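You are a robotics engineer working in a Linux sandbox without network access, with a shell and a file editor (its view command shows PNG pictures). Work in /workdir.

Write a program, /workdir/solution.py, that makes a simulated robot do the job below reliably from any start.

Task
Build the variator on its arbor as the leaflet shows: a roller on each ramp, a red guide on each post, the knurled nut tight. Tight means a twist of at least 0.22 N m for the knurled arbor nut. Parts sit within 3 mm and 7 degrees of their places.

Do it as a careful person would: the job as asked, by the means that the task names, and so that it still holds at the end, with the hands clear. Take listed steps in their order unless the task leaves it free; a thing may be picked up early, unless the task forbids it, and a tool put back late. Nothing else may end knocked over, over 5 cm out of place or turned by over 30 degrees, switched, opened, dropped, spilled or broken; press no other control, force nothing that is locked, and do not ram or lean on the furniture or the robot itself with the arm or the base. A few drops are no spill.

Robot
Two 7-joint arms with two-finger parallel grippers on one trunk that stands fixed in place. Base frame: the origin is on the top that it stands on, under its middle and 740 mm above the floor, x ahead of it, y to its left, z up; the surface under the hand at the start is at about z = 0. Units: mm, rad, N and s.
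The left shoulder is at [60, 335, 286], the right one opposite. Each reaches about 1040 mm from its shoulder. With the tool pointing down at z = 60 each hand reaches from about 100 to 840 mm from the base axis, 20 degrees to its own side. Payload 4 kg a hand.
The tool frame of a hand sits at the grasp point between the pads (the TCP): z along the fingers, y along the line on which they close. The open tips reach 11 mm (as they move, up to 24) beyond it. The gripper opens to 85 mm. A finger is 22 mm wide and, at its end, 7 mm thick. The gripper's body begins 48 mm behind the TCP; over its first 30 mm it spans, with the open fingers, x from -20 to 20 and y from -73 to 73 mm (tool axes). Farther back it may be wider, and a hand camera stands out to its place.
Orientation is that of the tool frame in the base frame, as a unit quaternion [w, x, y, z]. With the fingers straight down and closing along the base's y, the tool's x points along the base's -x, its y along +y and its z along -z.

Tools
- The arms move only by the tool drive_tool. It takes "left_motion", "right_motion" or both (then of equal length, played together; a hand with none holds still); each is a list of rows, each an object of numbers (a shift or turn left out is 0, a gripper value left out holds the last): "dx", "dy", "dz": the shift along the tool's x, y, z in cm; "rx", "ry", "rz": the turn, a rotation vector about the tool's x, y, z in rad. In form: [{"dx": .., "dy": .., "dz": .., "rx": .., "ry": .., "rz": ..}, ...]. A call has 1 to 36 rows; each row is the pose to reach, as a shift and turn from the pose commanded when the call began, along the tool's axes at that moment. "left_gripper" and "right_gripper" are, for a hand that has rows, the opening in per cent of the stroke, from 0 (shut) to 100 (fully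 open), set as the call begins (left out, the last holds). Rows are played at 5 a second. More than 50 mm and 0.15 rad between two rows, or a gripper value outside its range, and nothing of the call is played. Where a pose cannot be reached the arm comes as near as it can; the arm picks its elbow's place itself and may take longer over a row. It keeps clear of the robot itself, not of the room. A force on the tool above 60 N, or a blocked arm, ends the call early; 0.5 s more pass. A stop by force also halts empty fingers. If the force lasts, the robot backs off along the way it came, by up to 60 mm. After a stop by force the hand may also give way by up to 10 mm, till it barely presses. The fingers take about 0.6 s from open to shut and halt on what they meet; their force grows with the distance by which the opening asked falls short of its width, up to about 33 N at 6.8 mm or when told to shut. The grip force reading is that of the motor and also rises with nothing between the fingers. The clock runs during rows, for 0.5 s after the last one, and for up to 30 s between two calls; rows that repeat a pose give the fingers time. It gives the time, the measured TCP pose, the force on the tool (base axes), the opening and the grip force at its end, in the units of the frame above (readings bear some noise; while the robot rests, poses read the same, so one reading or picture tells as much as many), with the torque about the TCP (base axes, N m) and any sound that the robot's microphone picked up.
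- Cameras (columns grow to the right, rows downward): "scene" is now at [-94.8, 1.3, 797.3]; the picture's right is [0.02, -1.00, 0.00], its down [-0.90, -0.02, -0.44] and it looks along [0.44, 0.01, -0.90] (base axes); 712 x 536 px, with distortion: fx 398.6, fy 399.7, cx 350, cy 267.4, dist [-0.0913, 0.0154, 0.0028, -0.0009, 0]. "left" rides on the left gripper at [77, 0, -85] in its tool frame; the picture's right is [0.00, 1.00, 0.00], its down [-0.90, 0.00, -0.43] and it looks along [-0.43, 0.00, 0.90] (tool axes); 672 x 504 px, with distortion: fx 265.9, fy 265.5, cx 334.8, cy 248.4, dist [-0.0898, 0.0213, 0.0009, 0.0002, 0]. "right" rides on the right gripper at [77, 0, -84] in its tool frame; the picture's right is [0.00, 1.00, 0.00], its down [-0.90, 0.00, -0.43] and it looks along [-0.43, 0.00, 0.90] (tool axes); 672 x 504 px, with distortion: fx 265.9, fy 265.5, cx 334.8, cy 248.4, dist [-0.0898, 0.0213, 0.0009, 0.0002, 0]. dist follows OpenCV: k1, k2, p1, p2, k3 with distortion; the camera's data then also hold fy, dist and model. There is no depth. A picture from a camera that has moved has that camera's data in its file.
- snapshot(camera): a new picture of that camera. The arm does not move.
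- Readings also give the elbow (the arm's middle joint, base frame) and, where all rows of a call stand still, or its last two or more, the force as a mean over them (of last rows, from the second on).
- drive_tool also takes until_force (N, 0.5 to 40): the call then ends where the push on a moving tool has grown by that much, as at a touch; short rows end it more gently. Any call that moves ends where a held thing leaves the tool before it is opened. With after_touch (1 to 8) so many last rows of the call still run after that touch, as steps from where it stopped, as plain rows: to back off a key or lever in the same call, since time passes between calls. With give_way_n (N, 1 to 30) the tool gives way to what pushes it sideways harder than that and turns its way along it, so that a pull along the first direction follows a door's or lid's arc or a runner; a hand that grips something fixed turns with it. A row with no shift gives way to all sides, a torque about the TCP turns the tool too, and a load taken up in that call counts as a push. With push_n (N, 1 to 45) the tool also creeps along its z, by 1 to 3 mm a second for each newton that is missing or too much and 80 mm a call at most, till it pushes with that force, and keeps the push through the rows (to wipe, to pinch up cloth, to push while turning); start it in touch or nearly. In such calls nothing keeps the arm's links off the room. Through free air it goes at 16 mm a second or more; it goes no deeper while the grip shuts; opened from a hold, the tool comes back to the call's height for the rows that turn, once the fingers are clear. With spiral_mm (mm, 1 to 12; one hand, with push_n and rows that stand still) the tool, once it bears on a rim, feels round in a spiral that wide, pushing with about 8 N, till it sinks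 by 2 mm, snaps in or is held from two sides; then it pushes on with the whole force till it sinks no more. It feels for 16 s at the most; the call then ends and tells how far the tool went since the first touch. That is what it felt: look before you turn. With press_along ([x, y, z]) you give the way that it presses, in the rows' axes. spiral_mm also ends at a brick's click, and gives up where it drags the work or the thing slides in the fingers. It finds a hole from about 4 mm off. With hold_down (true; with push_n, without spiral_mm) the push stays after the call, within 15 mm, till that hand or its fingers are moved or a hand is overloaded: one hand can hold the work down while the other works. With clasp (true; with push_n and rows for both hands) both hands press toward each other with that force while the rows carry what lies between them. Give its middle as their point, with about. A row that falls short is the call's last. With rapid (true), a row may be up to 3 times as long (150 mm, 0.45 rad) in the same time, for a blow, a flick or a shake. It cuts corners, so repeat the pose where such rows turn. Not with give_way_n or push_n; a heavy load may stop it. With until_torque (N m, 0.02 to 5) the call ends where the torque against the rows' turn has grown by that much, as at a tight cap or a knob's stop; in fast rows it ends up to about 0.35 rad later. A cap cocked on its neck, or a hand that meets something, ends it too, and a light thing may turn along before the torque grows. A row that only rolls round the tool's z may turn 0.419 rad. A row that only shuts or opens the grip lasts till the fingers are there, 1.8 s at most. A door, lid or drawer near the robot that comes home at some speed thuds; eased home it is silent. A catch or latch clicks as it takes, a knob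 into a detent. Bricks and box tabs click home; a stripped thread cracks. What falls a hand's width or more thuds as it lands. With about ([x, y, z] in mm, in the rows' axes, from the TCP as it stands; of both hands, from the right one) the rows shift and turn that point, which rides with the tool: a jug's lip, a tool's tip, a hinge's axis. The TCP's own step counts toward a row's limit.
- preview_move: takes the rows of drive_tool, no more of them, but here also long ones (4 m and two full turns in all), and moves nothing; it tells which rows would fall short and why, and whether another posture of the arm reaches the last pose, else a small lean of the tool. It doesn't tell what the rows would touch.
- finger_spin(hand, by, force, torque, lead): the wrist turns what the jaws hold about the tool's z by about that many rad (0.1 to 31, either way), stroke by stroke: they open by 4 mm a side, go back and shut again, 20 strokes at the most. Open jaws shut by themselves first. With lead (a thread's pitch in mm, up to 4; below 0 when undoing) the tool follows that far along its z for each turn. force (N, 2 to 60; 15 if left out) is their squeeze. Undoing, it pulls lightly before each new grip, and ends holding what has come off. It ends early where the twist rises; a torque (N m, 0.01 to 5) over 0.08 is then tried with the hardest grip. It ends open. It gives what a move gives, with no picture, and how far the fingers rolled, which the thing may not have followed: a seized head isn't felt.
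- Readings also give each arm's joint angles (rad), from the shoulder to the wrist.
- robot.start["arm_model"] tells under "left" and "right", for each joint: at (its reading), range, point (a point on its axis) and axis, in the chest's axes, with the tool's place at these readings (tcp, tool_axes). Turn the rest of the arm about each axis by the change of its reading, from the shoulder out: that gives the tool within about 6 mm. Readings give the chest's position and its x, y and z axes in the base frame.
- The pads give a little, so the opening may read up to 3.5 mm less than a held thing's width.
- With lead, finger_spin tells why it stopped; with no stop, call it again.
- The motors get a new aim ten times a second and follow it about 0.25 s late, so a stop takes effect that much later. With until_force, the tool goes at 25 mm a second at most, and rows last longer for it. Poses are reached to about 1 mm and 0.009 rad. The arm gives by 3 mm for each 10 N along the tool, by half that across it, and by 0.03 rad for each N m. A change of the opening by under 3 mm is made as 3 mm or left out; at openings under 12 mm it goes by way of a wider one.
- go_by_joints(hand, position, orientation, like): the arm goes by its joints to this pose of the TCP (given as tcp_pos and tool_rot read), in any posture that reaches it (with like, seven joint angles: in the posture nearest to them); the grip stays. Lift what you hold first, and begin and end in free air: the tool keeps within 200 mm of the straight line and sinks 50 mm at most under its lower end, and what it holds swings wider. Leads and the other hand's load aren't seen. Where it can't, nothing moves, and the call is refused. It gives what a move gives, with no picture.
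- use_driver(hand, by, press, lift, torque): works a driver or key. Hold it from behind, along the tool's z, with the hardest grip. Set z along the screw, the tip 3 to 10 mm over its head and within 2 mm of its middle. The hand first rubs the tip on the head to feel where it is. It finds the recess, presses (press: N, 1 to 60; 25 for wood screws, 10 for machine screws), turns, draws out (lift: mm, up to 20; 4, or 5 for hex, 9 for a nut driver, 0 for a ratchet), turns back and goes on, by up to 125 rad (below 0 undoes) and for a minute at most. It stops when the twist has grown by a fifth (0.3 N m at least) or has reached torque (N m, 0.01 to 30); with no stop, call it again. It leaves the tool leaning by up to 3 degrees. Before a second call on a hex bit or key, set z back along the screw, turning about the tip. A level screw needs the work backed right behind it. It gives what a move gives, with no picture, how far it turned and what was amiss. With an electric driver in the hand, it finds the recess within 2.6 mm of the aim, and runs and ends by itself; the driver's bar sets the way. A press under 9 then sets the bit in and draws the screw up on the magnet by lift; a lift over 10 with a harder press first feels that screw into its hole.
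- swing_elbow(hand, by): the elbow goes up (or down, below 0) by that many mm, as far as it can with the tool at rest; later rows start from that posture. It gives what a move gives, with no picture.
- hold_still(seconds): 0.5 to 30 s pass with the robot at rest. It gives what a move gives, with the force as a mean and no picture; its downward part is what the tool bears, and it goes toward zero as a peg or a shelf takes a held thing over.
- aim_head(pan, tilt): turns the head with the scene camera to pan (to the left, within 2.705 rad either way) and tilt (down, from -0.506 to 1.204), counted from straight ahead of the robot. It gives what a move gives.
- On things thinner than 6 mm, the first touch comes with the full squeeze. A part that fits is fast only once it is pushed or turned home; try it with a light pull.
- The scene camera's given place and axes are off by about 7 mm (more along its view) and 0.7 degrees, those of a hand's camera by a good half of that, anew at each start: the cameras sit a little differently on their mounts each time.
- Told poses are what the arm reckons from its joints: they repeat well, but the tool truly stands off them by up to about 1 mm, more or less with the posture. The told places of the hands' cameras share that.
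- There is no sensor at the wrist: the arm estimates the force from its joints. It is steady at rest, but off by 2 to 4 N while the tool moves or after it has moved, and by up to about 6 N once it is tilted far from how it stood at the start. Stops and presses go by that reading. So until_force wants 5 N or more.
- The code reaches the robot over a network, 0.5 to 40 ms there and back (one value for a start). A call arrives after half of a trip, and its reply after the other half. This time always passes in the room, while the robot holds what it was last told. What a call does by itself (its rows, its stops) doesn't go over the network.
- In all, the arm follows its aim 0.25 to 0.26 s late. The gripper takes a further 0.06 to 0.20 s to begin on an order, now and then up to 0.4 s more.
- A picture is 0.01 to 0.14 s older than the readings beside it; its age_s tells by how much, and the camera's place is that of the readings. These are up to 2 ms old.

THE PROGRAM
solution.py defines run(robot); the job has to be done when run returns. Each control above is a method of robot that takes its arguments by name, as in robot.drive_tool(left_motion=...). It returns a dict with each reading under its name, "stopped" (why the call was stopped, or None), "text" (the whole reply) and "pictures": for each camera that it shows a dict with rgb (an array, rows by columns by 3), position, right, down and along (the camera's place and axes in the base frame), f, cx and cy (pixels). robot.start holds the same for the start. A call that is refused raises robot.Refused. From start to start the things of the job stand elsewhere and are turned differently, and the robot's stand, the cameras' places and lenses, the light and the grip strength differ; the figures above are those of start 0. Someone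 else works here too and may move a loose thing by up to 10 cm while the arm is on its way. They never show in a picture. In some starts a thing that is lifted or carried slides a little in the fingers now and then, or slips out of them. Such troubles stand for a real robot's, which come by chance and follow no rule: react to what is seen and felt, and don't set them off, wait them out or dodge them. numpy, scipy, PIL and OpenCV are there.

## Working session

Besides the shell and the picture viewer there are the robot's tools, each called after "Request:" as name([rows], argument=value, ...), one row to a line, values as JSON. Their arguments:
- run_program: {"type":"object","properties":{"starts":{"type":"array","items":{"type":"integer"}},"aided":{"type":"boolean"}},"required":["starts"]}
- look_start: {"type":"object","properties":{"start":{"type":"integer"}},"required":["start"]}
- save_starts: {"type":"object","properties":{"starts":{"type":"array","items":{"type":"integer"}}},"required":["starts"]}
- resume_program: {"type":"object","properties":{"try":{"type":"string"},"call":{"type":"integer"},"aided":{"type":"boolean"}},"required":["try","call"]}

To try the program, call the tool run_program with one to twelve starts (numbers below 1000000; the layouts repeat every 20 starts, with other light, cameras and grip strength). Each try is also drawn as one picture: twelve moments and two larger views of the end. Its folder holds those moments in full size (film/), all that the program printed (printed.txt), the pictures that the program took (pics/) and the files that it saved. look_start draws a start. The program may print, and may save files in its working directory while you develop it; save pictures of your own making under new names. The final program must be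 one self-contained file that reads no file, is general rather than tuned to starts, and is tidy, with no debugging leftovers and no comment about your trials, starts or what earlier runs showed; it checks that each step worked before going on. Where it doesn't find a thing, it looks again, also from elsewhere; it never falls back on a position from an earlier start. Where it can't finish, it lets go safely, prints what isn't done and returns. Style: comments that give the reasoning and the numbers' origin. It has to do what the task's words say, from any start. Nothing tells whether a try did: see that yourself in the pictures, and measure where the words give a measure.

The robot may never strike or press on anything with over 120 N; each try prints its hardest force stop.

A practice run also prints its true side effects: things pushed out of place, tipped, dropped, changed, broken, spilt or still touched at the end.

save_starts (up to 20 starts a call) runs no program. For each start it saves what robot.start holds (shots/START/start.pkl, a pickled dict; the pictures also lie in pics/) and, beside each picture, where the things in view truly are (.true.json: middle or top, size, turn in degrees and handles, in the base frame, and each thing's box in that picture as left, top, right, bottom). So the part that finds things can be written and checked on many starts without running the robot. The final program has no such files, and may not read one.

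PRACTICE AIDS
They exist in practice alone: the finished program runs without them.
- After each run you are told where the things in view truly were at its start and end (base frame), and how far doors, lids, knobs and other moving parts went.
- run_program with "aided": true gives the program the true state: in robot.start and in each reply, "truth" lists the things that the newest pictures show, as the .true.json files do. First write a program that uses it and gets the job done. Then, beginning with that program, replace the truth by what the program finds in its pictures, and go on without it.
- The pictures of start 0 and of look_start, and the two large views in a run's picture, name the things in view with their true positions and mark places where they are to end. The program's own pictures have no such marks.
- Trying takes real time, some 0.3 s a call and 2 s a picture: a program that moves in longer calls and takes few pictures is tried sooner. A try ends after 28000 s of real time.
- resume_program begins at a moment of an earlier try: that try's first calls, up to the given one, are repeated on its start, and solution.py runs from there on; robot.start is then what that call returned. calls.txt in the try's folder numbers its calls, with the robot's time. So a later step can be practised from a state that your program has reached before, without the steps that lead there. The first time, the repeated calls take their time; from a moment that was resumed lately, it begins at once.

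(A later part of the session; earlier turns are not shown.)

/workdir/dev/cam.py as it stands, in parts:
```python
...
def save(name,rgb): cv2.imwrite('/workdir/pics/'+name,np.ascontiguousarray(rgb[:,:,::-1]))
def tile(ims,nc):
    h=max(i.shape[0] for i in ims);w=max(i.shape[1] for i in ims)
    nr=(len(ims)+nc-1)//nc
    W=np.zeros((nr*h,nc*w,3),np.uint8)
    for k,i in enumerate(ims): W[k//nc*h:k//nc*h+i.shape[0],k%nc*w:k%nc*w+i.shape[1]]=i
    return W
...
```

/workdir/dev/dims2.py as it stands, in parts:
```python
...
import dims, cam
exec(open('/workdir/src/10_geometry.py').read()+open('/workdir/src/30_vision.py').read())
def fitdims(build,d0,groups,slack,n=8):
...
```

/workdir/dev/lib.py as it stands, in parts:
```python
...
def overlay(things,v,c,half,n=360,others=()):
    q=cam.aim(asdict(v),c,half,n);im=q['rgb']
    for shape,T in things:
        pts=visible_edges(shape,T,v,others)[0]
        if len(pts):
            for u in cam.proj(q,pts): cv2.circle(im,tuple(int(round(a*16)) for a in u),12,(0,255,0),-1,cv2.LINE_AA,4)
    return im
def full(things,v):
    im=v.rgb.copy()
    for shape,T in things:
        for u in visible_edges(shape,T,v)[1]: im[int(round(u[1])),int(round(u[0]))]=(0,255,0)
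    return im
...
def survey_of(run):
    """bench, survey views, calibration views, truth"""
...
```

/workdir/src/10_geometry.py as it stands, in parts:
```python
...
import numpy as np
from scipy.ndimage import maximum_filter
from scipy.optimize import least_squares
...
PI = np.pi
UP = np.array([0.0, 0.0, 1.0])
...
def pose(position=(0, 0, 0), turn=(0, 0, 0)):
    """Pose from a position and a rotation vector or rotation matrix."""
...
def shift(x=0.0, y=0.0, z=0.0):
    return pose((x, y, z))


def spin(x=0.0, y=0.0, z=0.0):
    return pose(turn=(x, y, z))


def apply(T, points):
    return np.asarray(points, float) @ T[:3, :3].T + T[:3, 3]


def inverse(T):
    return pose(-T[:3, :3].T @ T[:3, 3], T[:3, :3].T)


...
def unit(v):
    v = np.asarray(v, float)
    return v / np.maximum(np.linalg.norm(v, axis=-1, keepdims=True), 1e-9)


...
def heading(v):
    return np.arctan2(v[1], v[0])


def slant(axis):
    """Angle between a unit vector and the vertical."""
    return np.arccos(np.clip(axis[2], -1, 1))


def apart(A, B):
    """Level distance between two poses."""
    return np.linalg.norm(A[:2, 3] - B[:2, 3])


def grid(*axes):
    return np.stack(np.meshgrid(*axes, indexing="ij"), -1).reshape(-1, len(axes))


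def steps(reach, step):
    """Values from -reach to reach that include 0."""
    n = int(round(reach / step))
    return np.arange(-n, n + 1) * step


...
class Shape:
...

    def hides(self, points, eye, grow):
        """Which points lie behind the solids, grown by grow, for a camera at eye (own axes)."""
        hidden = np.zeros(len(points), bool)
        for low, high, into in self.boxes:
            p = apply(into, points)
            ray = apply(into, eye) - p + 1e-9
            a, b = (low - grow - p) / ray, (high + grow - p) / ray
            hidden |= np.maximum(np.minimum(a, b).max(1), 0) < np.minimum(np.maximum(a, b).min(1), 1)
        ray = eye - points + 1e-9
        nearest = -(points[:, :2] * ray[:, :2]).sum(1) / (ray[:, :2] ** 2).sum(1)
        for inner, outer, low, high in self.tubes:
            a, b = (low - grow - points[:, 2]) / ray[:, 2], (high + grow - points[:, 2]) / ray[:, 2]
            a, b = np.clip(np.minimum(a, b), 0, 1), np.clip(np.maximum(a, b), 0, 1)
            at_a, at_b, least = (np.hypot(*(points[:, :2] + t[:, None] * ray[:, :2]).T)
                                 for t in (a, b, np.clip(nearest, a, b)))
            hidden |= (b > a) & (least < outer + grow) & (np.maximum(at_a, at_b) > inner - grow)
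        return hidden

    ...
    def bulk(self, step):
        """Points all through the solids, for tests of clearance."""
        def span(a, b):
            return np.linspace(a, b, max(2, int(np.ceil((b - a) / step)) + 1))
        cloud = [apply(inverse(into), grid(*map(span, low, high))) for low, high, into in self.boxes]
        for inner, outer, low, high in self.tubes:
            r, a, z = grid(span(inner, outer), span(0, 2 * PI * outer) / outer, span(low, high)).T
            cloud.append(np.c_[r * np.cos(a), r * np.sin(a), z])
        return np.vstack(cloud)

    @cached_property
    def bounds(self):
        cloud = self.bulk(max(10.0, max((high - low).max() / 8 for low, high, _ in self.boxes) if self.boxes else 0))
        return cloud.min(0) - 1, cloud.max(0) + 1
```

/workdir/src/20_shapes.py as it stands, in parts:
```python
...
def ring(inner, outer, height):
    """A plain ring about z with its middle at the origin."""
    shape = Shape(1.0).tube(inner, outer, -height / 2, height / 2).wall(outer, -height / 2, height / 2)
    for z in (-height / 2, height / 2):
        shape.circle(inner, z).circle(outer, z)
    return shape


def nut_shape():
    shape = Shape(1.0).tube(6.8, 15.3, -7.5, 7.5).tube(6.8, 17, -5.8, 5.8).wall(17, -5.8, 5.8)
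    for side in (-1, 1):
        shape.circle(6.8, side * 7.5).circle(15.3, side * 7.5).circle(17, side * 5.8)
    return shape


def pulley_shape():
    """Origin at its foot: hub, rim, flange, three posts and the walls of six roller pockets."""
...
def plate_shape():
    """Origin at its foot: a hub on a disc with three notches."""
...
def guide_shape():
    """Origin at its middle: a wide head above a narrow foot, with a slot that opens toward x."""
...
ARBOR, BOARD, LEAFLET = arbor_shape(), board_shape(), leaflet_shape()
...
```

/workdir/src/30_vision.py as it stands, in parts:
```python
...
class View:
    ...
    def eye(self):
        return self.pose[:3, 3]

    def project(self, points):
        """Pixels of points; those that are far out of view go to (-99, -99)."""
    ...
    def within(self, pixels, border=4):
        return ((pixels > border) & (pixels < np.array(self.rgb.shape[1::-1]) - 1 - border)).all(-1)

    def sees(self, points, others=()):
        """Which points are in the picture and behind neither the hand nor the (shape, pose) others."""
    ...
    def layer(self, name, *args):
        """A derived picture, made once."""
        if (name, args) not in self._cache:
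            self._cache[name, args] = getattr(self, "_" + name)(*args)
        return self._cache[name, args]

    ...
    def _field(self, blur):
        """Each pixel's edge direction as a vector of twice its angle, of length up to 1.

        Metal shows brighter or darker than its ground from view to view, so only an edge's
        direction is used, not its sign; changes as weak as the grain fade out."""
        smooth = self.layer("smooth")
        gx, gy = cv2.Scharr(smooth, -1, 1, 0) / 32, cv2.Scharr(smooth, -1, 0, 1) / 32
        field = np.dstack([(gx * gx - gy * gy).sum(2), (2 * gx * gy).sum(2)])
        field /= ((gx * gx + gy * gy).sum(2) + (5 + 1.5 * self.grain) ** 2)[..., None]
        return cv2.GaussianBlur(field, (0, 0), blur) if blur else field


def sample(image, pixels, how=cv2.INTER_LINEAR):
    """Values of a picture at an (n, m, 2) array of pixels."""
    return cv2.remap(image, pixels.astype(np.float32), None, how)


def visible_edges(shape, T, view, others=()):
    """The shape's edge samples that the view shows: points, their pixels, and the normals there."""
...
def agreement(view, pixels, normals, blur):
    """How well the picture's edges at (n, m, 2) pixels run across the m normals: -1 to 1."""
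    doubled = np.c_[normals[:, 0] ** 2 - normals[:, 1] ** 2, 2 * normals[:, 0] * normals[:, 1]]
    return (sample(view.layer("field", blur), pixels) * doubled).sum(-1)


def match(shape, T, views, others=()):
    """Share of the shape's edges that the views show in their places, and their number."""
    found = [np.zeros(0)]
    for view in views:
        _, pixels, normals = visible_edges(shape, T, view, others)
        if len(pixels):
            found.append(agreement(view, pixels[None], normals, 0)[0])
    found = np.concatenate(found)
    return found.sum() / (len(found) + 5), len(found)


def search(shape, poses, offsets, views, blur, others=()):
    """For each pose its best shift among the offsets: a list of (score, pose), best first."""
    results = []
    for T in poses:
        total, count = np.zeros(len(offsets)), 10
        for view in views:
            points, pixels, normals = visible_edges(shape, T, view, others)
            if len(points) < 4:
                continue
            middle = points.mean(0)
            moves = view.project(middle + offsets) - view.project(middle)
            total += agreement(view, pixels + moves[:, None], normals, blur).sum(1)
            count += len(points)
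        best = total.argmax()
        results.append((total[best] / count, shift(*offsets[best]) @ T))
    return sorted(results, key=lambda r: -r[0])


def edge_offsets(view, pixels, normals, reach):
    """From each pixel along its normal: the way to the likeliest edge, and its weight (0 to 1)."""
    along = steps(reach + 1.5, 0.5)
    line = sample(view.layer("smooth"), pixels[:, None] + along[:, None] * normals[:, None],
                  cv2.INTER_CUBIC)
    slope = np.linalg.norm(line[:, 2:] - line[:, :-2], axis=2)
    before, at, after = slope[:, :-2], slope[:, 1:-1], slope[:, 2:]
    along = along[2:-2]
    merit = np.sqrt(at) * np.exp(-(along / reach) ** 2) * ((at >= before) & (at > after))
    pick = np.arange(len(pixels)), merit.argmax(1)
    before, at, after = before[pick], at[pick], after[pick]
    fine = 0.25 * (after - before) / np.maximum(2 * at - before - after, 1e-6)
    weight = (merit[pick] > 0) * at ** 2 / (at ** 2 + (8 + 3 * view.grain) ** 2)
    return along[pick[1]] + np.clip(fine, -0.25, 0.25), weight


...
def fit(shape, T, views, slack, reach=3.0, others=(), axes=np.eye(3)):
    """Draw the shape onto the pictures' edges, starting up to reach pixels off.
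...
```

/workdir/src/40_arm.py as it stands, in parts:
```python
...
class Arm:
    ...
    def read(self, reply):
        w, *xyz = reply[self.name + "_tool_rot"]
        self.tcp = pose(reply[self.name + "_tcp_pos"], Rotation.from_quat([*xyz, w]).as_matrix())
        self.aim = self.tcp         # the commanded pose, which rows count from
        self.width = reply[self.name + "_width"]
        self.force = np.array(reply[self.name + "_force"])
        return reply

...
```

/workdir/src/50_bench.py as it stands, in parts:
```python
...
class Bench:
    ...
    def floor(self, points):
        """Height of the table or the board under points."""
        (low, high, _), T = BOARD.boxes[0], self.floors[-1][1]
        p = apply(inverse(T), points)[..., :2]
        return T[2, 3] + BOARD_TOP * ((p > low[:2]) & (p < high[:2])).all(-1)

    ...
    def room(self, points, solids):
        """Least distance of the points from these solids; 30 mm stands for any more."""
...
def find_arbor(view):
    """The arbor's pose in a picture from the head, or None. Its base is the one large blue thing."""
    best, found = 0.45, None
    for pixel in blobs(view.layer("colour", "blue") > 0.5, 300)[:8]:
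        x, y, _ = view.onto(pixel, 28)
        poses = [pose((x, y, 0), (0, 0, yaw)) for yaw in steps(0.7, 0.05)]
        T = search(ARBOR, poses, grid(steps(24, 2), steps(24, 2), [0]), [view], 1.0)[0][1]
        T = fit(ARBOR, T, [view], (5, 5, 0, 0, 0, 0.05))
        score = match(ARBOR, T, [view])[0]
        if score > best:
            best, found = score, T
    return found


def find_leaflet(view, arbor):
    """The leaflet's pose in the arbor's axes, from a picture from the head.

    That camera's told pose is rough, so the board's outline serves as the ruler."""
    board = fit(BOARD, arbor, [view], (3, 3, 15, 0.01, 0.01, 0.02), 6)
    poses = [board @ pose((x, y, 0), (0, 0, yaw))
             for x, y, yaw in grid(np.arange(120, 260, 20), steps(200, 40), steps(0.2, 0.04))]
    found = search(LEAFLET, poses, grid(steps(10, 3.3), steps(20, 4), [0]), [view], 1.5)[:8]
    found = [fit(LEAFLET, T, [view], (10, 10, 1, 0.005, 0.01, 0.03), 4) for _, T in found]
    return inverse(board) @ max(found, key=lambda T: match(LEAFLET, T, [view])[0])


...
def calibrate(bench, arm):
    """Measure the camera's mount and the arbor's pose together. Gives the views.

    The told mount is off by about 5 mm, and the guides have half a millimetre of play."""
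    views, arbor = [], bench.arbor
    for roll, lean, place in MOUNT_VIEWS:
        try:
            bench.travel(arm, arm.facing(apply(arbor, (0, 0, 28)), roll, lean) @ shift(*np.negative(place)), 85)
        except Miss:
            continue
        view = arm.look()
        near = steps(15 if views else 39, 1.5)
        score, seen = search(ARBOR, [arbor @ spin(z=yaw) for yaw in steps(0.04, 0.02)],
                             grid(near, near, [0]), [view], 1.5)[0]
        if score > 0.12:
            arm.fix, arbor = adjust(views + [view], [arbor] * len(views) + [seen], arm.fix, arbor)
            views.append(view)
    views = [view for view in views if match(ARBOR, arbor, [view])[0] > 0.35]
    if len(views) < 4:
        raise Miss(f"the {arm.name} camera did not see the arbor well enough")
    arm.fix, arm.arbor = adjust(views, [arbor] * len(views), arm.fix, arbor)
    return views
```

View /workdir/pics/a.png

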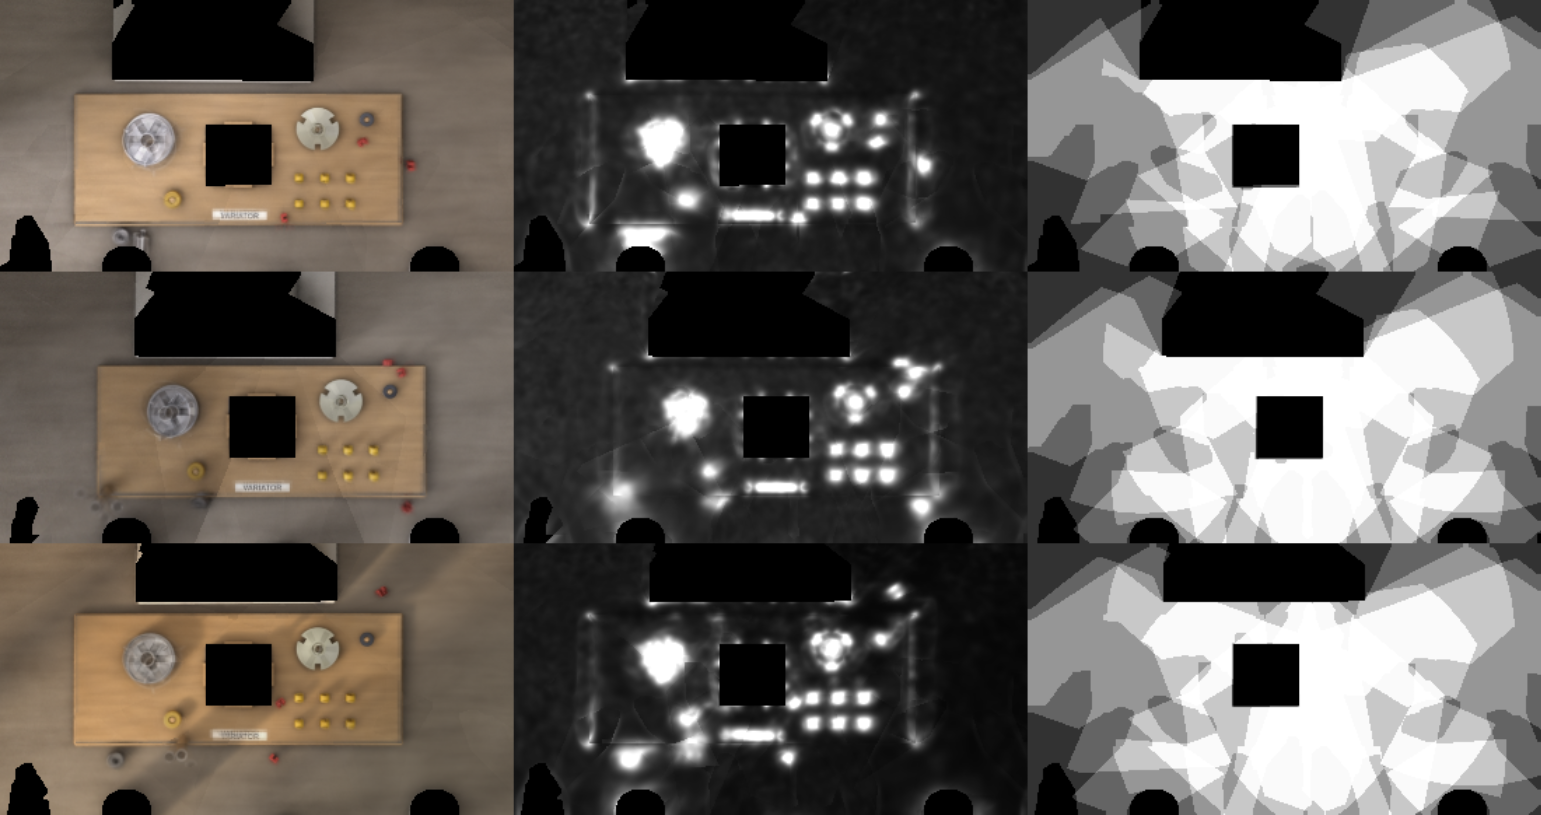

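```bash
cd /workdir && cat > src/25_kinds.py <<'E'


# ---------------------------------------------------------------- kinds of parts

def yaws(count, period=2 * PI):
    return [spin(z=period * k / count) for k in range(count)]


def tilts(*rings):
    """Turns that tip z by each (angle, number of directions)."""
    return [T @ spin(y=angle) for angle, count in rings for T in yaws(count)]


class Kind:
    """What is common to all parts of one sort."""

    def __init__(self, name, shape, rests, askew, twins, colour=None, count=1):
        self.name, self.shape, self.colour, self.count = name, shape, colour, count
        self.cloud = shape.bulk(4.0)
        self.radius = np.hypot(*self.cloud[:, :2].T).max()
        self.round = not shape.boxes
        self.rests = rests      # the ways it lies on a level top; the first is the way it is fitted
        self.askew = askew      # other turns, for a part that leans on something
        self.twins = twins      # turns that leave it looking the same

    def lying(self, turn, x=0.0, y=0.0, floor=0.0):
        """Its pose when it is turned so and touches a level top."""
        return shift(x, y, floor - apply(turn, self.cloud)[:, 2].min()) @ turn

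    def guesses(self, thorough):
        """Turns to try on a picture, 15 degrees apart about the vertical."""
        turns = [T @ rest for rest in self.rests
                 for T in yaws(1 if self.round and abs(rest[2, 2]) > 0.99 else
                               12 if self.round else 24 // len(self.twins),
                               PI if self.round else 2 * PI / len(self.twins))]
        return turns + self.askew if thorough else turns

    def tidy(self, T):
        """The same pose of a round part, written with its z upward and its y level."""
        if not self.round:
            return T
        axis = T[:3, 2] * (1 if T[2, 2] >= 0 else -1)
        return pose(T[:3, 3]) @ spin(z=heading(axis)) @ spin(y=slant(axis))


UPRIGHT, ON_EDGE = np.eye(4), spin(y=PI / 2)
ANY_AXIS = tilts((0.35, 6), (0.7, 12), (1.1, 16), (PI / 2, 24))
RING_TWINS = [flip @ T for flip in (UPRIGHT, spin(y=PI)) for T in yaws(24)]
LEANING_DISC = [lean @ T for lean in tilts((0.2, 6), (0.45, 10)) for T in yaws(10, 2 * PI / 3)]
# A guide lies on its foot, head, back, front or side; on its side it may tip onto its foot by 24 degrees.
GUIDE_RESTS = [UPRIGHT, spin(y=PI / 2), spin(y=-PI / 2), spin(x=PI / 2), spin(x=-PI / 2),
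               spin(x=1.15), spin(x=-1.15), spin(x=PI)]

SPACER = Kind("spacer", ring(7.8, 18, 5), [UPRIGHT], ANY_AXIS, RING_TWINS, "yellow")
BOSS = Kind("boss", ring(8, 12, 33), [UPRIGHT, ON_EDGE], ANY_AXIS, RING_TWINS)
PULLEY = Kind("pulley", pulley_shape(), [UPRIGHT], LEANING_DISC, yaws(3))
ROLLER = Kind("roller", ring(3, 9, 14), [ON_EDGE, UPRIGHT], ANY_AXIS, RING_TWINS, "yellow", 6)
PLATE = Kind("ramp plate", plate_shape(), [UPRIGHT], LEANING_DISC, yaws(3))
GUIDE = Kind("guide", guide_shape(), GUIDE_RESTS,
             [lean @ T for lean in tilts((0.4, 7), (0.8, 12), (1.2, 15), (1.6, 16), (2.0, 15), (2.4, 11), (2.8, 6))
              for T in yaws(15)], yaws(1), "red", 3)
WASHER = Kind("washer", ring(6.6, 15, 3), [UPRIGHT], ANY_AXIS, RING_TWINS)
NUT = Kind("nut", nut_shape(), [UPRIGHT, ON_EDGE], ANY_AXIS, RING_TWINS)
E
python - <<'E'
s=open('/workdir/src/30_vision.py').read()
s=s.replace('''        return cv2.GaussianBlur(field, (0, 0), blur) if blur else field
''','''        return cv2.GaussianBlur(field, (0, 0), blur) if blur else field

    def _clutter(self):
        """High where edges run in many directions, as on any part; straight edges and wood grain cancel."""
        field = self.layer("field", 0)
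        return (cv2.GaussianBlur(np.linalg.norm(field, axis=2), (0, 0), 6)
                - np.linalg.norm(cv2.GaussianBlur(field, (0, 0), 6), axis=2))
''')
old=s[s.index('def search(shape'):s.index('def edge_offsets')]
new='''def search(shape, poses, offsets, views, blur, others=()):
    """For each pose its best shift among the offsets: a list of (score, pose), best first."""
    middle = np.mean([T[:3, 3] for T in poses], axis=0)
    moves = [(view.project(middle + offsets) - view.project(middle))[:, None].astype(np.float32) for view in views]
    results = []
    for T in poses:
        total, count = np.zeros(len(offsets)), 10
        for view, move in zip(views, moves):
            _, pixels, normals = visible_edges(shape, T, view, others)
            if len(pixels):
                every = 1 + len(pixels) // 70
                total += every * agreement(view, pixels[::every].astype(np.float32) + move,
                                           normals[::every], blur).sum(1)
                count += len(pixels)
        best = total.argmax()
        results.append((total[best] / count, shift(*offsets[best]) @ T))
    return sorted(results, key=lambda r: -r[0])


'''
s=s.replace(old,new)
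s=s.replace('''    doubled = np.c_[normals[:, 0] ** 2 - normals[:, 1] ** 2, 2 * normals[:, 0] * normals[:, 1]]
    return (sample(view.layer("field", blur), pixels) * doubled).sum(-1)''','''    x, y = normals.astype(np.float32).T
    field = sample(view.layer("field", blur), pixels)
    return field[..., 0] * (x * x - y * y) + field[..., 1] * (2 * x * y)''')
s=s.replace("return cv2.remap(image, pixels.astype(np.float32), None, how)","return cv2.remap(image, np.asarray(pixels, np.float32), None, how)")
open('/workdir/src/30_vision.py','w').write(s)
E
cat > src/60_finding.py <<'E'


# ---------------------------------------------------------------- finding parts

class Survey:
    """Views from above, laid together as maps of the bench: of clutter, of red and of yellow."""

    CELL = 3.0

    def __init__(self, bench, views):
        self.views = views
        xs, ys = np.arange(-60, 800, self.CELL), steps(720, self.CELL)
        points = grid(xs, ys, [0])
        points[:, 2] = bench.floor(points) + 10         # about the height of a small part's middle
        self.points = points.reshape(len(xs), len(ys), 3)
        self.maps = {name: np.zeros((len(xs), len(ys))) for name in (None, "red", "yellow")}
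        self.weight = np.full((len(xs), len(ys)), 1e-3)
        for view in views:
            pixels = view.project(self.points)
            seen = view.within(pixels) & (np.linalg.norm(self.points - view.eye, axis=2) < 620)
            seen[seen] = view.sees(self.points[seen], bench.body + bench.fixtures[-1:])
            # Near views count most: they are sharper and look down more steeply.
            weight = cv2.erode(seen.astype(np.uint8), np.ones((5, 5)))
            weight = weight * (300 / np.linalg.norm(self.points - view.eye, axis=2)) ** 4
            self.weight += weight
            for name, total in self.maps.items():
                total += weight * sample(view.layer("colour", name) if name else view.layer("clutter"), pixels)
        for total in self.maps.values():
            total /= self.weight

    def spots(self, kind):
        """Places where a part of this kind may be, the likeliest first."""
        level = cv2.GaussianBlur(self.maps[kind.colour], (0, 0), 0.45 * kind.radius / self.CELL)
        peaks = (level == maximum_filter(level, 5)) & (level > 0.07)
        return self.points[peaks][np.argsort(-level[peaks])]

    def best_views(self, point, others, count=4):
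        around = point + grid(steps(12, 12), steps(12, 12), [0])
        clear = [view for view in self.views if view.sees(around, others).mean() > 0.7]
        return sorted(clear, key=lambda view: np.linalg.norm(view.eye - point))[:count]


def identify(kind, spot, views, reach, rise, others=(), thorough=False):
    """The pose in which a part fits the views best, up to reach beside and rise above or below spot.

    Gives (match, pose)."""
    if not views:
        return 0.0, None
    pixel = min(np.linalg.norm(view.eye - spot) / view.focal[0] for view in views)      # in mm
    step = max(2 * pixel, reach / 8)
    offsets = grid(steps(reach, step), steps(reach, step), steps(rise, 1.5 * step))
    poses = [pose(spot) @ turn for turn in kind.guesses(thorough)]
    best = 0.0, None
    for _, T in search(kind.shape, poses, offsets, views, round(0.6 * step / pixel, 1), others)[:6]:
        T = search(kind.shape, [T], grid(*[steps(step, step / 2)] * 3), views, 0.8, others)[0][1]
        T = fit(kind.shape, T, views, (2, 2, 2, 0.1, 0.1, 0.1), 3.0, others)
        score = match(kind.shape, T, views, others)[0]
        # A part seldom leans, so it is taken to lie flat unless that fits clearly worse.
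        down = min((rest[2, :3] * side for rest in kind.rests for side in ((1, -1) if kind.round else (1,))),
                   key=lambda up: slant(T[:3, :3] @ up))
        up = T[:3, :3] @ down
        if slant(up) < 0.3:
            flat = pose(T[:3, 3], pose(turn=unit(np.cross(up, UP)) * slant(up))[:3, :3] @ T[:3, :3])
            flat = fit(kind.shape, flat, views, (2, 2, 2, 0, 0, 0.1), 2.0, others)
            flat_score = match(kind.shape, flat, views, others)[0]
            if flat_score > 0.95 * score:
                score, T = max(score, flat_score) + 0.01, flat
        if score > best[0]:
            best = score, kind.tidy(T)
    return best
E
cat > /tmp/t5.py <<'E'
exec(open('/workdir/dev/lib.py').read())
import time,glob
KN={'spacer':SPACER,'boss':BOSS,'pulley':PULLEY,'roller':ROLLER,'plate':PLATE,'guide':GUIDE,'washer':WASHER,'nut':NUT}
for run in sorted(glob.glob('runs/00[89]*'))[int(sys.argv[1])::2]:
    b,sv,cv,T=survey_of(run);t=time.time();S=Survey(b,sv);print(run,'%.1fs'%(time.time()-t))
    known=[]
    for key in ('pulley','plate','guide','spacer','roller','nut','boss','washer'):
        k=KN[key];t=time.time();tr=[x for x in T if key in x['name']];res=[]
        sp=[p for p in S.spots(k) if b.room(p[None],b.body+b.fixtures)>3 and all(np.hypot(*(p-q)[:2])>r for q,r in known)][:k.count+(2 if k.radius>30 else 6 if k.colour else 12)]
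        for i,p in enumerate(sp):
            p=p+[0,0,{'pulley':-10,'plate':-4}.get(key,0)]
            sc,P=identify(k,p,S.best_views(p,b.body+b.fixtures),8 if k.colour else 20,9,b.body,k.round and not k.colour)
            if P is not None: res.append((sc,P,i))
        res.sort(key=lambda r:-r[0]);o=[];good=[]
        for sc,P,i in res:
            e=min(np.hypot(*(P[:2,3]-x['centre'][:2])) for x in tr)
            if any(apart(P,Q)<10 for Q in good): continue
            good.append(P)
            if len(good)<=k.count: known.append((P[:3,3],k.radius+4))
            if len(good)<=k.count+2: o.append(('%.2f'%sc+('*' if e<3 else '~' if e<12 else '')+(f'/t{np.degrees(slant(P[:3,2])):.0f}' if e<12 and key!='roller' and slant(P[:3,2])>.01 else '')+(f'#{i}' if e<12 and not k.colour else '')))
        print('  ',key,len(sp),' '.join(o),[x['tilt'] for x in tr if x['tilt'] and key!='roller'] or '','%.0fs'%(time.time()-t),end=';')
    print()
E
(python /tmp/t5.py 0 > /tmp/o0 2>&1 & python /tmp/t5.py 1 > /tmp/o1 2>&1; wait); cat /tmp/o0 /tmp/o1
```

```text
runs/008_start2 1.6s
   pulley 3 0.79*#0 0.28 0.07  5s;   plate 3 0.86*#2 0.12 0.10  3s;   guide 3 0.62* 0.58* 0.56*  4s;   spacer 7 0.71* 0.33 0.33  1s;   roller 6 0.63* 0.63* 0.61* 0.61* 0.60* 0.58*  3s;   nut 13 0.64 0.59 0.54*/t38#1 [37] 13s;   boss 13 0.57 0.47 0.44*/t90#4 [90] 12s;   washer 13 0.75 0.61 0.60  8s;
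runs/009_start24 1.4s
   pulley 3 0.76*#0 0.27 0.15  5s;   plate 3 0.86*#0 0.26 0.13  2s;   guide 4 0.51* 0.47* 0.41 0.40*/t90 [90] 6s;   spacer 6 0.72* 0.31 0.28  1s;   roller 5 0.65* 0.59* 0.58* 0.58* 0.55*  2s;   nut 13 0.78 0.76*#1 0.65  11s;   boss 13 0.75 0.62 0.58 [90] 10s;   washer 13 0.82 0.76 0.76*#2  7s;
runs/009_start30 1.5s
   pulley 3 0.68*#0 0.29 0.10  5s;   plate 3 0.86*#0 0.16 0.14  3s;   guide 5 0.64* 0.58*/t90 0.54* 0.48 0.41 [90] 9s;   spacer 7 0.71* 0.26 0.26  1s;   roller 6 0.64* 0.62* 0.61* 0.59* 0.59* 0.58*  3s;   nut 13 0.82 0.67 0.57*#1  15s;   boss 13 0.61*#3 0.58 0.40  12s;   washer 13 0.83*#2 0.62 0.53  10s;
runs/009_start32 1.6s
   pulley 3 0.71*#0 0.25 0.08  5s;   plate 3 0.77*#0 0.13 0.10  3s;   guide 3 0.54*/t90 0.53* 0.42*/t180 [180, 90] 5s;   spacer 7 0.55* 0.23 0.23  1s;   roller 6 0.62* 0.61* 0.59* 0.59* 0.59* 0.56*  3s;   nut 13 0.73 0.65 0.49 [38] 14s;   boss 13 0.59 0.53*#2 0.42  12s;   washer 13 0.77*#1 0.70 0.54  10s;
runs/009_start15 1.6s
   pulley 3 0.81*#0 0.26 0.07  5s;   plate 3 0.87*#0 0.15 0.10  3s;   guide 7 0.63* 0.59* 0.54* 0.53 0.52  11s;   spacer 7 0.73* 0.32 0.30  1s;   roller 6 0.64* 0.63* 0.62* 0.61* 0.61* 0.61*  3s;   nut 13 0.76*#1 0.63 0.63  11s;   boss 13 0.71 0.51 0.50  10s;   washer 13 0.81*#1 0.65 0.59  6s;
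runs/009_start29 1.4s
   pulley 3 0.77*#0 0.26 0.14  4s;   plate 3 0.82*#1 0.19 0.14  2s;   guide 3 0.61* 0.58* 0.53*  5s;   spacer 7 0.62* 0.31 0.26  1s;   roller 6 0.69* 0.66* 0.64* 0.64* 0.62* 0.61*  3s;   nut 13 0.67*#3 0.65 0.52  15s;   boss 13 0.54 0.49 0.42 [90] 12s;   washer 13 0.78 0.78*#3 0.77  9s;
runs/009_start31 1.5s
   pulley 3 0.74*#0 0.24 0.09  5s;   plate 3 0.75*#0 0.15 0.15  3s;   guide 3 0.50*/t66 0.35*/t4 0.31*/t90 [66] 5s;   spacer 7 0.60* 0.28 0.27  1s;   roller 6 0.63* 0.57* 0.56* 0.55* 0.55* 0.55*  3s;   nut 13 0.86 0.59 0.53*#1  13s;   boss 13 0.61*#3 0.53 0.42  12s;   washer 13 0.90 0.72*#2 0.60  9s;
runs/009_start37 1.5s
   pulley 3 0.76*#0 0.24 0.07  5s;   plate 3 0.86*#1 0.13 0.13  3s;   guide 3 0.68* 0.57* 0.56*  5s;   spacer 7 0.64* 0.32 0.31  1s;   roller 6 0.65* 0.65* 0.64* 0.63* 0.62* 0.58*  3s;   nut 13 0.88 0.65 0.57 [36] 14s;   boss 13 0.68*#3 0.46 0.41  14s;   washer 13 0.84 0.80*#2 0.60  9s;
```

```bash
cd /workdir && cat > /tmp/t6.py <<'E'
exec(open('/workdir/dev/lib.py').read())
KN={'spacer':SPACER,'boss':BOSS,'pulley':PULLEY,'roller':ROLLER,'plate':PLATE,'guide':GUIDE,'washer':WASHER,'nut':NUT}
ims=[]
for run,key in (('runs/009_start37','nut'),('runs/009_start24','boss'),('runs/009_start29','boss'),('runs/009_start32','nut')):
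    b,sv,cv,T=survey_of(run);S=Survey(b,sv);k=KN[key];res=[]
    known=[(np.array(x['centre']),x['size'][0]/2+4) for x in T if not any(n in x['name'] for n in('boss','nut','washer','leaf'))]
    tr=np.array([x for x in T if key in x['name']][0]['centre'])
    sp=[p for p in S.spots(k) if b.room(p[None],b.body+b.fixtures)>3 and all(np.hypot(*(p-q)[:2])>r for q,r in known)][:13]
    print(run,key,tr,'spots',np.array(sp)[:,:2].astype(int).tolist())
    for p in sp:
        vs=S.best_views(p,b.body+b.fixtures);sc,P=identify(k,p,vs,20,9,b.body,True)
        if P is not None: res.append((sc,P,vs))
    res.sort(key=lambda r:-r[0])
    for sc,P,vs in res[:3]:
        print('  %.2f'%sc,P[:3,3],'%.0f'%np.degrees(slant(P[:3,2])),len(vs),match(k.shape,P,vs,b.body)[1]);ims.append(overlay([(k.shape,P)],vs[0],P[:3,3],35,200,b.body))
    vs=S.best_views(tr,b.body+b.fixtures);sc,P=identify(k,tr,vs,3,3,b.body,True);print('  true %.2f'%sc,P[:3,3],len(vs))
    for v in (vs+vs)[:4]: ims.append(overlay([],v,tr,35,200))
cam.save('a.png',cam.tile(ims,7))
E
python /tmp/t6.py
```

```text
runs/009_start37 nut [200. 165.  14.] spots [[231, 84], [201, 159], [162, 120], [435, -186], [216, 441], [-60, 411], [222, -255], [486, -255], [333, 168], [270, 435], [39, 393], [510, 285], [165, -627]]
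  0.88 [ 51.12 369.95  20.63] 90 1 93
  0.65 [ 435.73 -185.05   15.59] 0 4 1328
  0.57 [223.55 134.67   6.29] 56 4 1092
  true 0.51 [199.85 164.66  14.92] 4
runs/009_start24 boss [177. 141.  12.] spots [[228, 78], [261, 291], [435, -186], [189, 144], [-18, 327], [-60, 483], [162, 138], [9, 291], [-60, 342], [216, 441], [168, -633], [222, -261], [513, 231]]
  0.75 [-70.54 356.34  18.58] 48 1 102
  0.62 [-76.87 469.15  12.29] 34 1 136
  0.58 [ 35.38 301.98  -4.98] 82 1 123
  true 0.43 [176.12 140.76  11.91] 4
runs/009_start29 boss [128. 295.  12.] spots [[180, 78], [180, 114], [138, 297], [129, 342], [384, -186], [162, 441], [165, -261], [438, -258], [435, 438], [150, -630], [288, 171], [465, -63], [609, -555]]
  0.54 [172.52 425.95   2.39] 51 1 190
  0.50 [138.11 341.32  12.77] 51 3 589
  0.49 [ 622.77 -571.74    2.67] 83 1 192
  true 0.39 [127.96 295.12  12.6 ] 4
runs/009_start32 nut [150. 168.  14.] spots [[180, 36], [384, -237], [168, 369], [147, 162], [165, -303], [156, -648], [-21, 333], [435, 390], [54, -396], [456, 312], [261, -297], [-60, 387], [612, -603]]
  0.73 [ -7.5  356.17  24.89] 90 1 110
  0.65 [ 384.88 -234.26   16.11] 0 4 1343
  0.49 [183.99  16.14  20.51] 48 4 1177
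  true 0.38 [151.03 167.31  16.38] 4
```

View /workdir/pics/a.png

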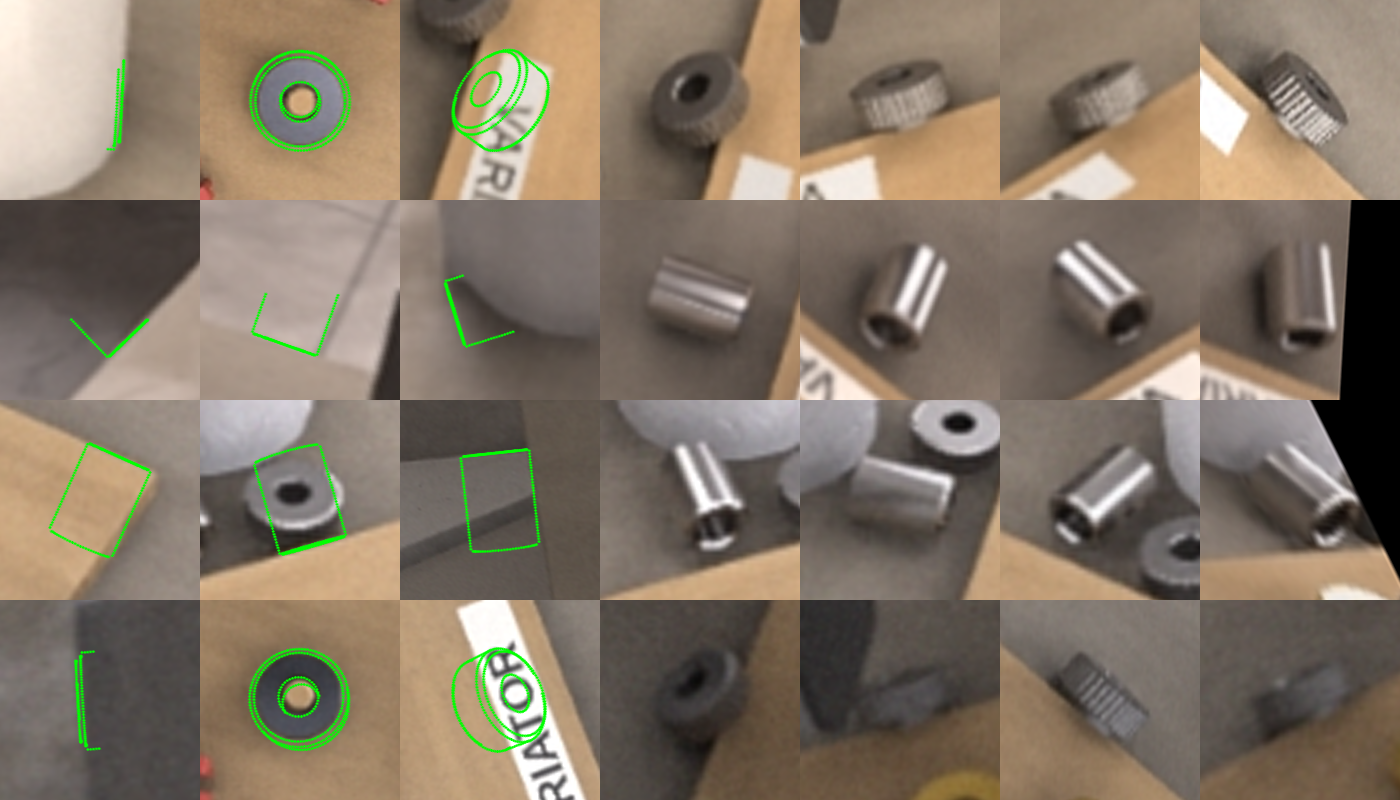

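```bash
cd /workdir && python - <<'E'
s=open('/workdir/src/10_geometry.py').read()
old=s[s.index('    def hides(self'):s.index('        ray = eye - points + 1e-9')]
new='''    def hides(self, points, eye, grow):
        """Which points lie behind the solids, grown by grow, for a camera at eye (own axes)."""
        def behind(low, high, into=np.eye(4)):
            p = apply(into, points)
            ray = apply(into, eye) - p + 1e-9
            a, b = (low - grow - p) / ray, (high + grow - p) / ray
            return np.maximum(np.minimum(a, b).max(1), 0) < np.minimum(np.maximum(a, b).min(1), 1)

        hidden = np.zeros(len(points), bool)
        if not behind(*self.bounds).any():
            return hidden
        for box in self.boxes:
            hidden |= behind(*box)
'''
s=s.replace(old,new)
old=s[s.index('    @cached_property'):]
new='''    @cached_property
    def bounds(self):
        corners = [apply(inverse(into), grid(*zip(low, high))) for low, high, into in self.boxes]
        corners += [[(-outer, -outer, low), (outer, outer, high)] for _, outer, low, high in self.tubes]
        return np.vstack(corners).min(0), np.vstack(corners).max(0)
'''
s=s.replace(old,new)
open('/workdir/src/10_geometry.py','w').write(s)
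s=open('/workdir/src/30_vision.py').read()
old=s[s.index('def match(shape'):s.index('def search(shape')]
new='''def match(shape, T, views, others=()):
    """Share of the shape's edges that the views show in their places: about 0 to 1.

    The worse direction in each picture counts, so that one long edge of the board, say, makes no match."""
    total, count = 0.0, 20
    for view in views:
        _, pixels, normals = visible_edges(shape, T, view, others)
        found = agreement(view, pixels[None], normals, 0)[0] if len(pixels) else np.zeros(0)
        shown, due = normals.T * found @ normals, normals.T @ normals + 2 * np.eye(2)
        total += len(pixels) * (0.7 * eigvalsh(shown, due)[0] + 0.3 * np.trace(shown) / np.trace(due))
        count += len(pixels)
    return total / count


'''
s=s.replace(old,new)
s=s.replace('''        field /= ((gx * gx + gy * gy).sum(2) + (5 + 1.5 * self.grain) ** 2)[..., None]
''','''        energy = (gx * gx + gy * gy).sum(2)
        field /= (MIX * cv2.dilate(energy, np.ones((3, 3))) + (1 - MIX) * energy + (FLOOR + 1.5 * self.grain) ** 2)[..., None]
''')
open('/workdir/src/30_vision.py','w').write(s)
s=open('/workdir/src/10_geometry.py').read().replace("from scipy.ndimage","from scipy.linalg import eigvalsh\nfrom scipy.ndimage");open('/workdir/src/10_geometry.py','w').write(s)
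s=open('/workdir/src/50_bench.py').read().replace("[view])[0]\n        if score > best","[view])\n        if score > best").replace("match(LEAFLET, T, [view])[0]","match(LEAFLET, T, [view])").replace("match(ARBOR, arbor, [view])[0]","match(ARBOR, arbor, [view])");open('/workdir/src/50_bench.py','w').write(s)
s=open('/workdir/src/60_finding.py').read().replace("views, others)[0]\n","views, others)\n");open('/workdir/src/60_finding.py','w').write(s)
E
cat > /tmp/t7.py <<'E'
# best true score against best false score, for variants of the edge field
exec(open('/workdir/dev/lib.py').read())
import glob
KN={'boss':BOSS,'washer':WASHER,'nut':NUT}
for run in sorted(glob.glob('runs/00[89]*'))[int(sys.argv[1])::2]:
    MIX,FLOOR=0,5
    b,sv,cv,T=survey_of(run);S=Survey(b,sv);C={}
    known=[(np.array(x['centre']),x['size'][0]/2+4) for x in T if not any(n in x['name'] for n in('boss','nut','washer','leaf'))]
    for key,k in KN.items():
        tr=np.array([x for x in T if key in x['name']][0]['centre']);C[key]=[]
        sp=[p for p in S.spots(k) if p[0]>60 and abs(p[1])<550 and b.room(p[None],b.body+b.fixtures)>3 and all(np.hypot(*(p-q)[:2])>r for q,r in known)][:8]
        for p in sp+[tr]:
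            vs=S.best_views(p,b.body+b.fixtures)
            if len(vs)<2: continue
            sc,P=identify(k,p,vs,3 if p is tr else 18,3 if p is tr else 9,b.body,True)
            if P is None: continue
            g=b.room(apply(P,k.cloud),b.floors+b.body+b.fixtures)
            if -2.5<g<10.5: C[key].append((np.linalg.norm(P[:3,3]-tr)<4,p is tr,P,vs))
    print(run[-7:],'grain %.1f'%sv[0].grain,'found',[any(c[0] and not c[1] for c in C[k]) for k in C])
    for MIX,FLOOR in((0,5),(0,2),(1,5),(1,2),(1,0.5)):
        for v in sv: v._cache={}
        print('   ',MIX,FLOOR,*['%s %.2f/%.2f '%(key,*[max([match(KN[key].shape,c[2],c[3],b.body) for c in C[key] if c[0]==w]+[0]) for w in(1,0)]) for key in C],end='|')
    print()
E
(python /tmp/t7.py 0 > /tmp/o0 2>&1 & python /tmp/t7.py 1 > /tmp/o1 2>&1; wait); cat /tmp/o0 /tmp/o1 | sed 's/washer/w/g;s/boss/b/g;s/nut/n/g;s/0\././g;s/  */ /g;s/np.//g'
```

```text
_start2 grain 1.5 found [True, True, True]
 0 5 b .38/.26 w .75/.40 n .45/.34 | 0 2 b .42/.29 w .80/.42 n .47/.37 | 1 5 b .23/.16 w .51/.25 n .29/.21 | 1 2 b .24/.17 w .53/.26 n .29/.21 | 1 .5 b .24/.17 w .53/.26 n .30/.22 |
start24 grain 1.0 found [True, True, True]
 0 5 b .40/.00 w .69/.37 n .67/.11 | 0 2 b .45/.00 w .77/.38 n .70/.15 | 1 5 b .25/.00 w .50/.20 n .46/.09 | 1 2 b .26/.00 w .54/.20 n .48/.11 | 1 .5 b .26/.00 w .55/.20 n .48/.12 |
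start30 grain 1.5 found [True, True, True]
 0 5 b .55/.00 w .77/.51 n .44/.18 | 0 2 b .61/.00 w .83/.57 n .51/.21 | 1 5 b .40/.00 w .51/.33 n .32/.13 | 1 2 b .43/.00 w .53/.35 n .34/.14 | 1 .5 b .44/.00 w .54/.36 n .36/.15 |
start32 grain 2.0 found [True, True, True]
 0 5 b .46/.15 w .71/.25 n .29/.00 | 0 2 b .53/.18 w .76/.31 n .36/.00 | 1 5 b .33/.11 w .47/.20 n .22/.00 | 1 2 b .36/.13 w .49/.23 n .26/.00 | 1 .5 b .37/.13 w .50/.24 n .27/.00 |
start15 grain 1.9 found [False, True, True]
 0 5 b .61/.00 w .75/.20 n .68/.00 | 0 2 b .66/.00 w .81/.21 n .74/.00 | 1 5 b .39/.00 w .49/.11 n .44/.00 | 1 2 b .40/.00 w .51/.11 n .45/.00 | 1 .5 b .41/.00 w .52/.11 n .46/.00 |
start29 grain 1.9 found [True, True, True]
 0 5 b .34/.00 w .71/.19 n .59/.17 | 0 2 b .36/.00 w .78/.20 n .63/.17 | 1 5 b .21/.00 w .48/.11 n .39/.12 | 1 2 b .22/.00 w .50/.11 n .41/.13 | 1 .5 b .22/.00 w .51/.11 n .41/.13 |
start31 grain 1.4 found [True, True, True]
 0 5 b .52/.07 w .65/.31 n .44/.13 | 0 2 b .58/.06 w .73/.40 n .50/.14 | 1 5 b .35/.05 w .38/.20 n .28/.10 | 1 2 b .38/.04 w .40/.23 n .30/.10 | 1 .5 b .39/.03 w .40/.24 n .30/.10 |
start37 grain 1.3 found [True, True, True]
 0 5 b .61/.00 w .73/.32 n .39/.04 | 0 2 b .67/.00 w .78/.36 n .43/.04 | 1 5 b .41/.00 w .48/.20 n .27/.03 | 1 2 b .43/.00 w .49/.21 n .28/.03 | 1 .5 b .44/.00 w .50/.21 n .29/.03 |
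```

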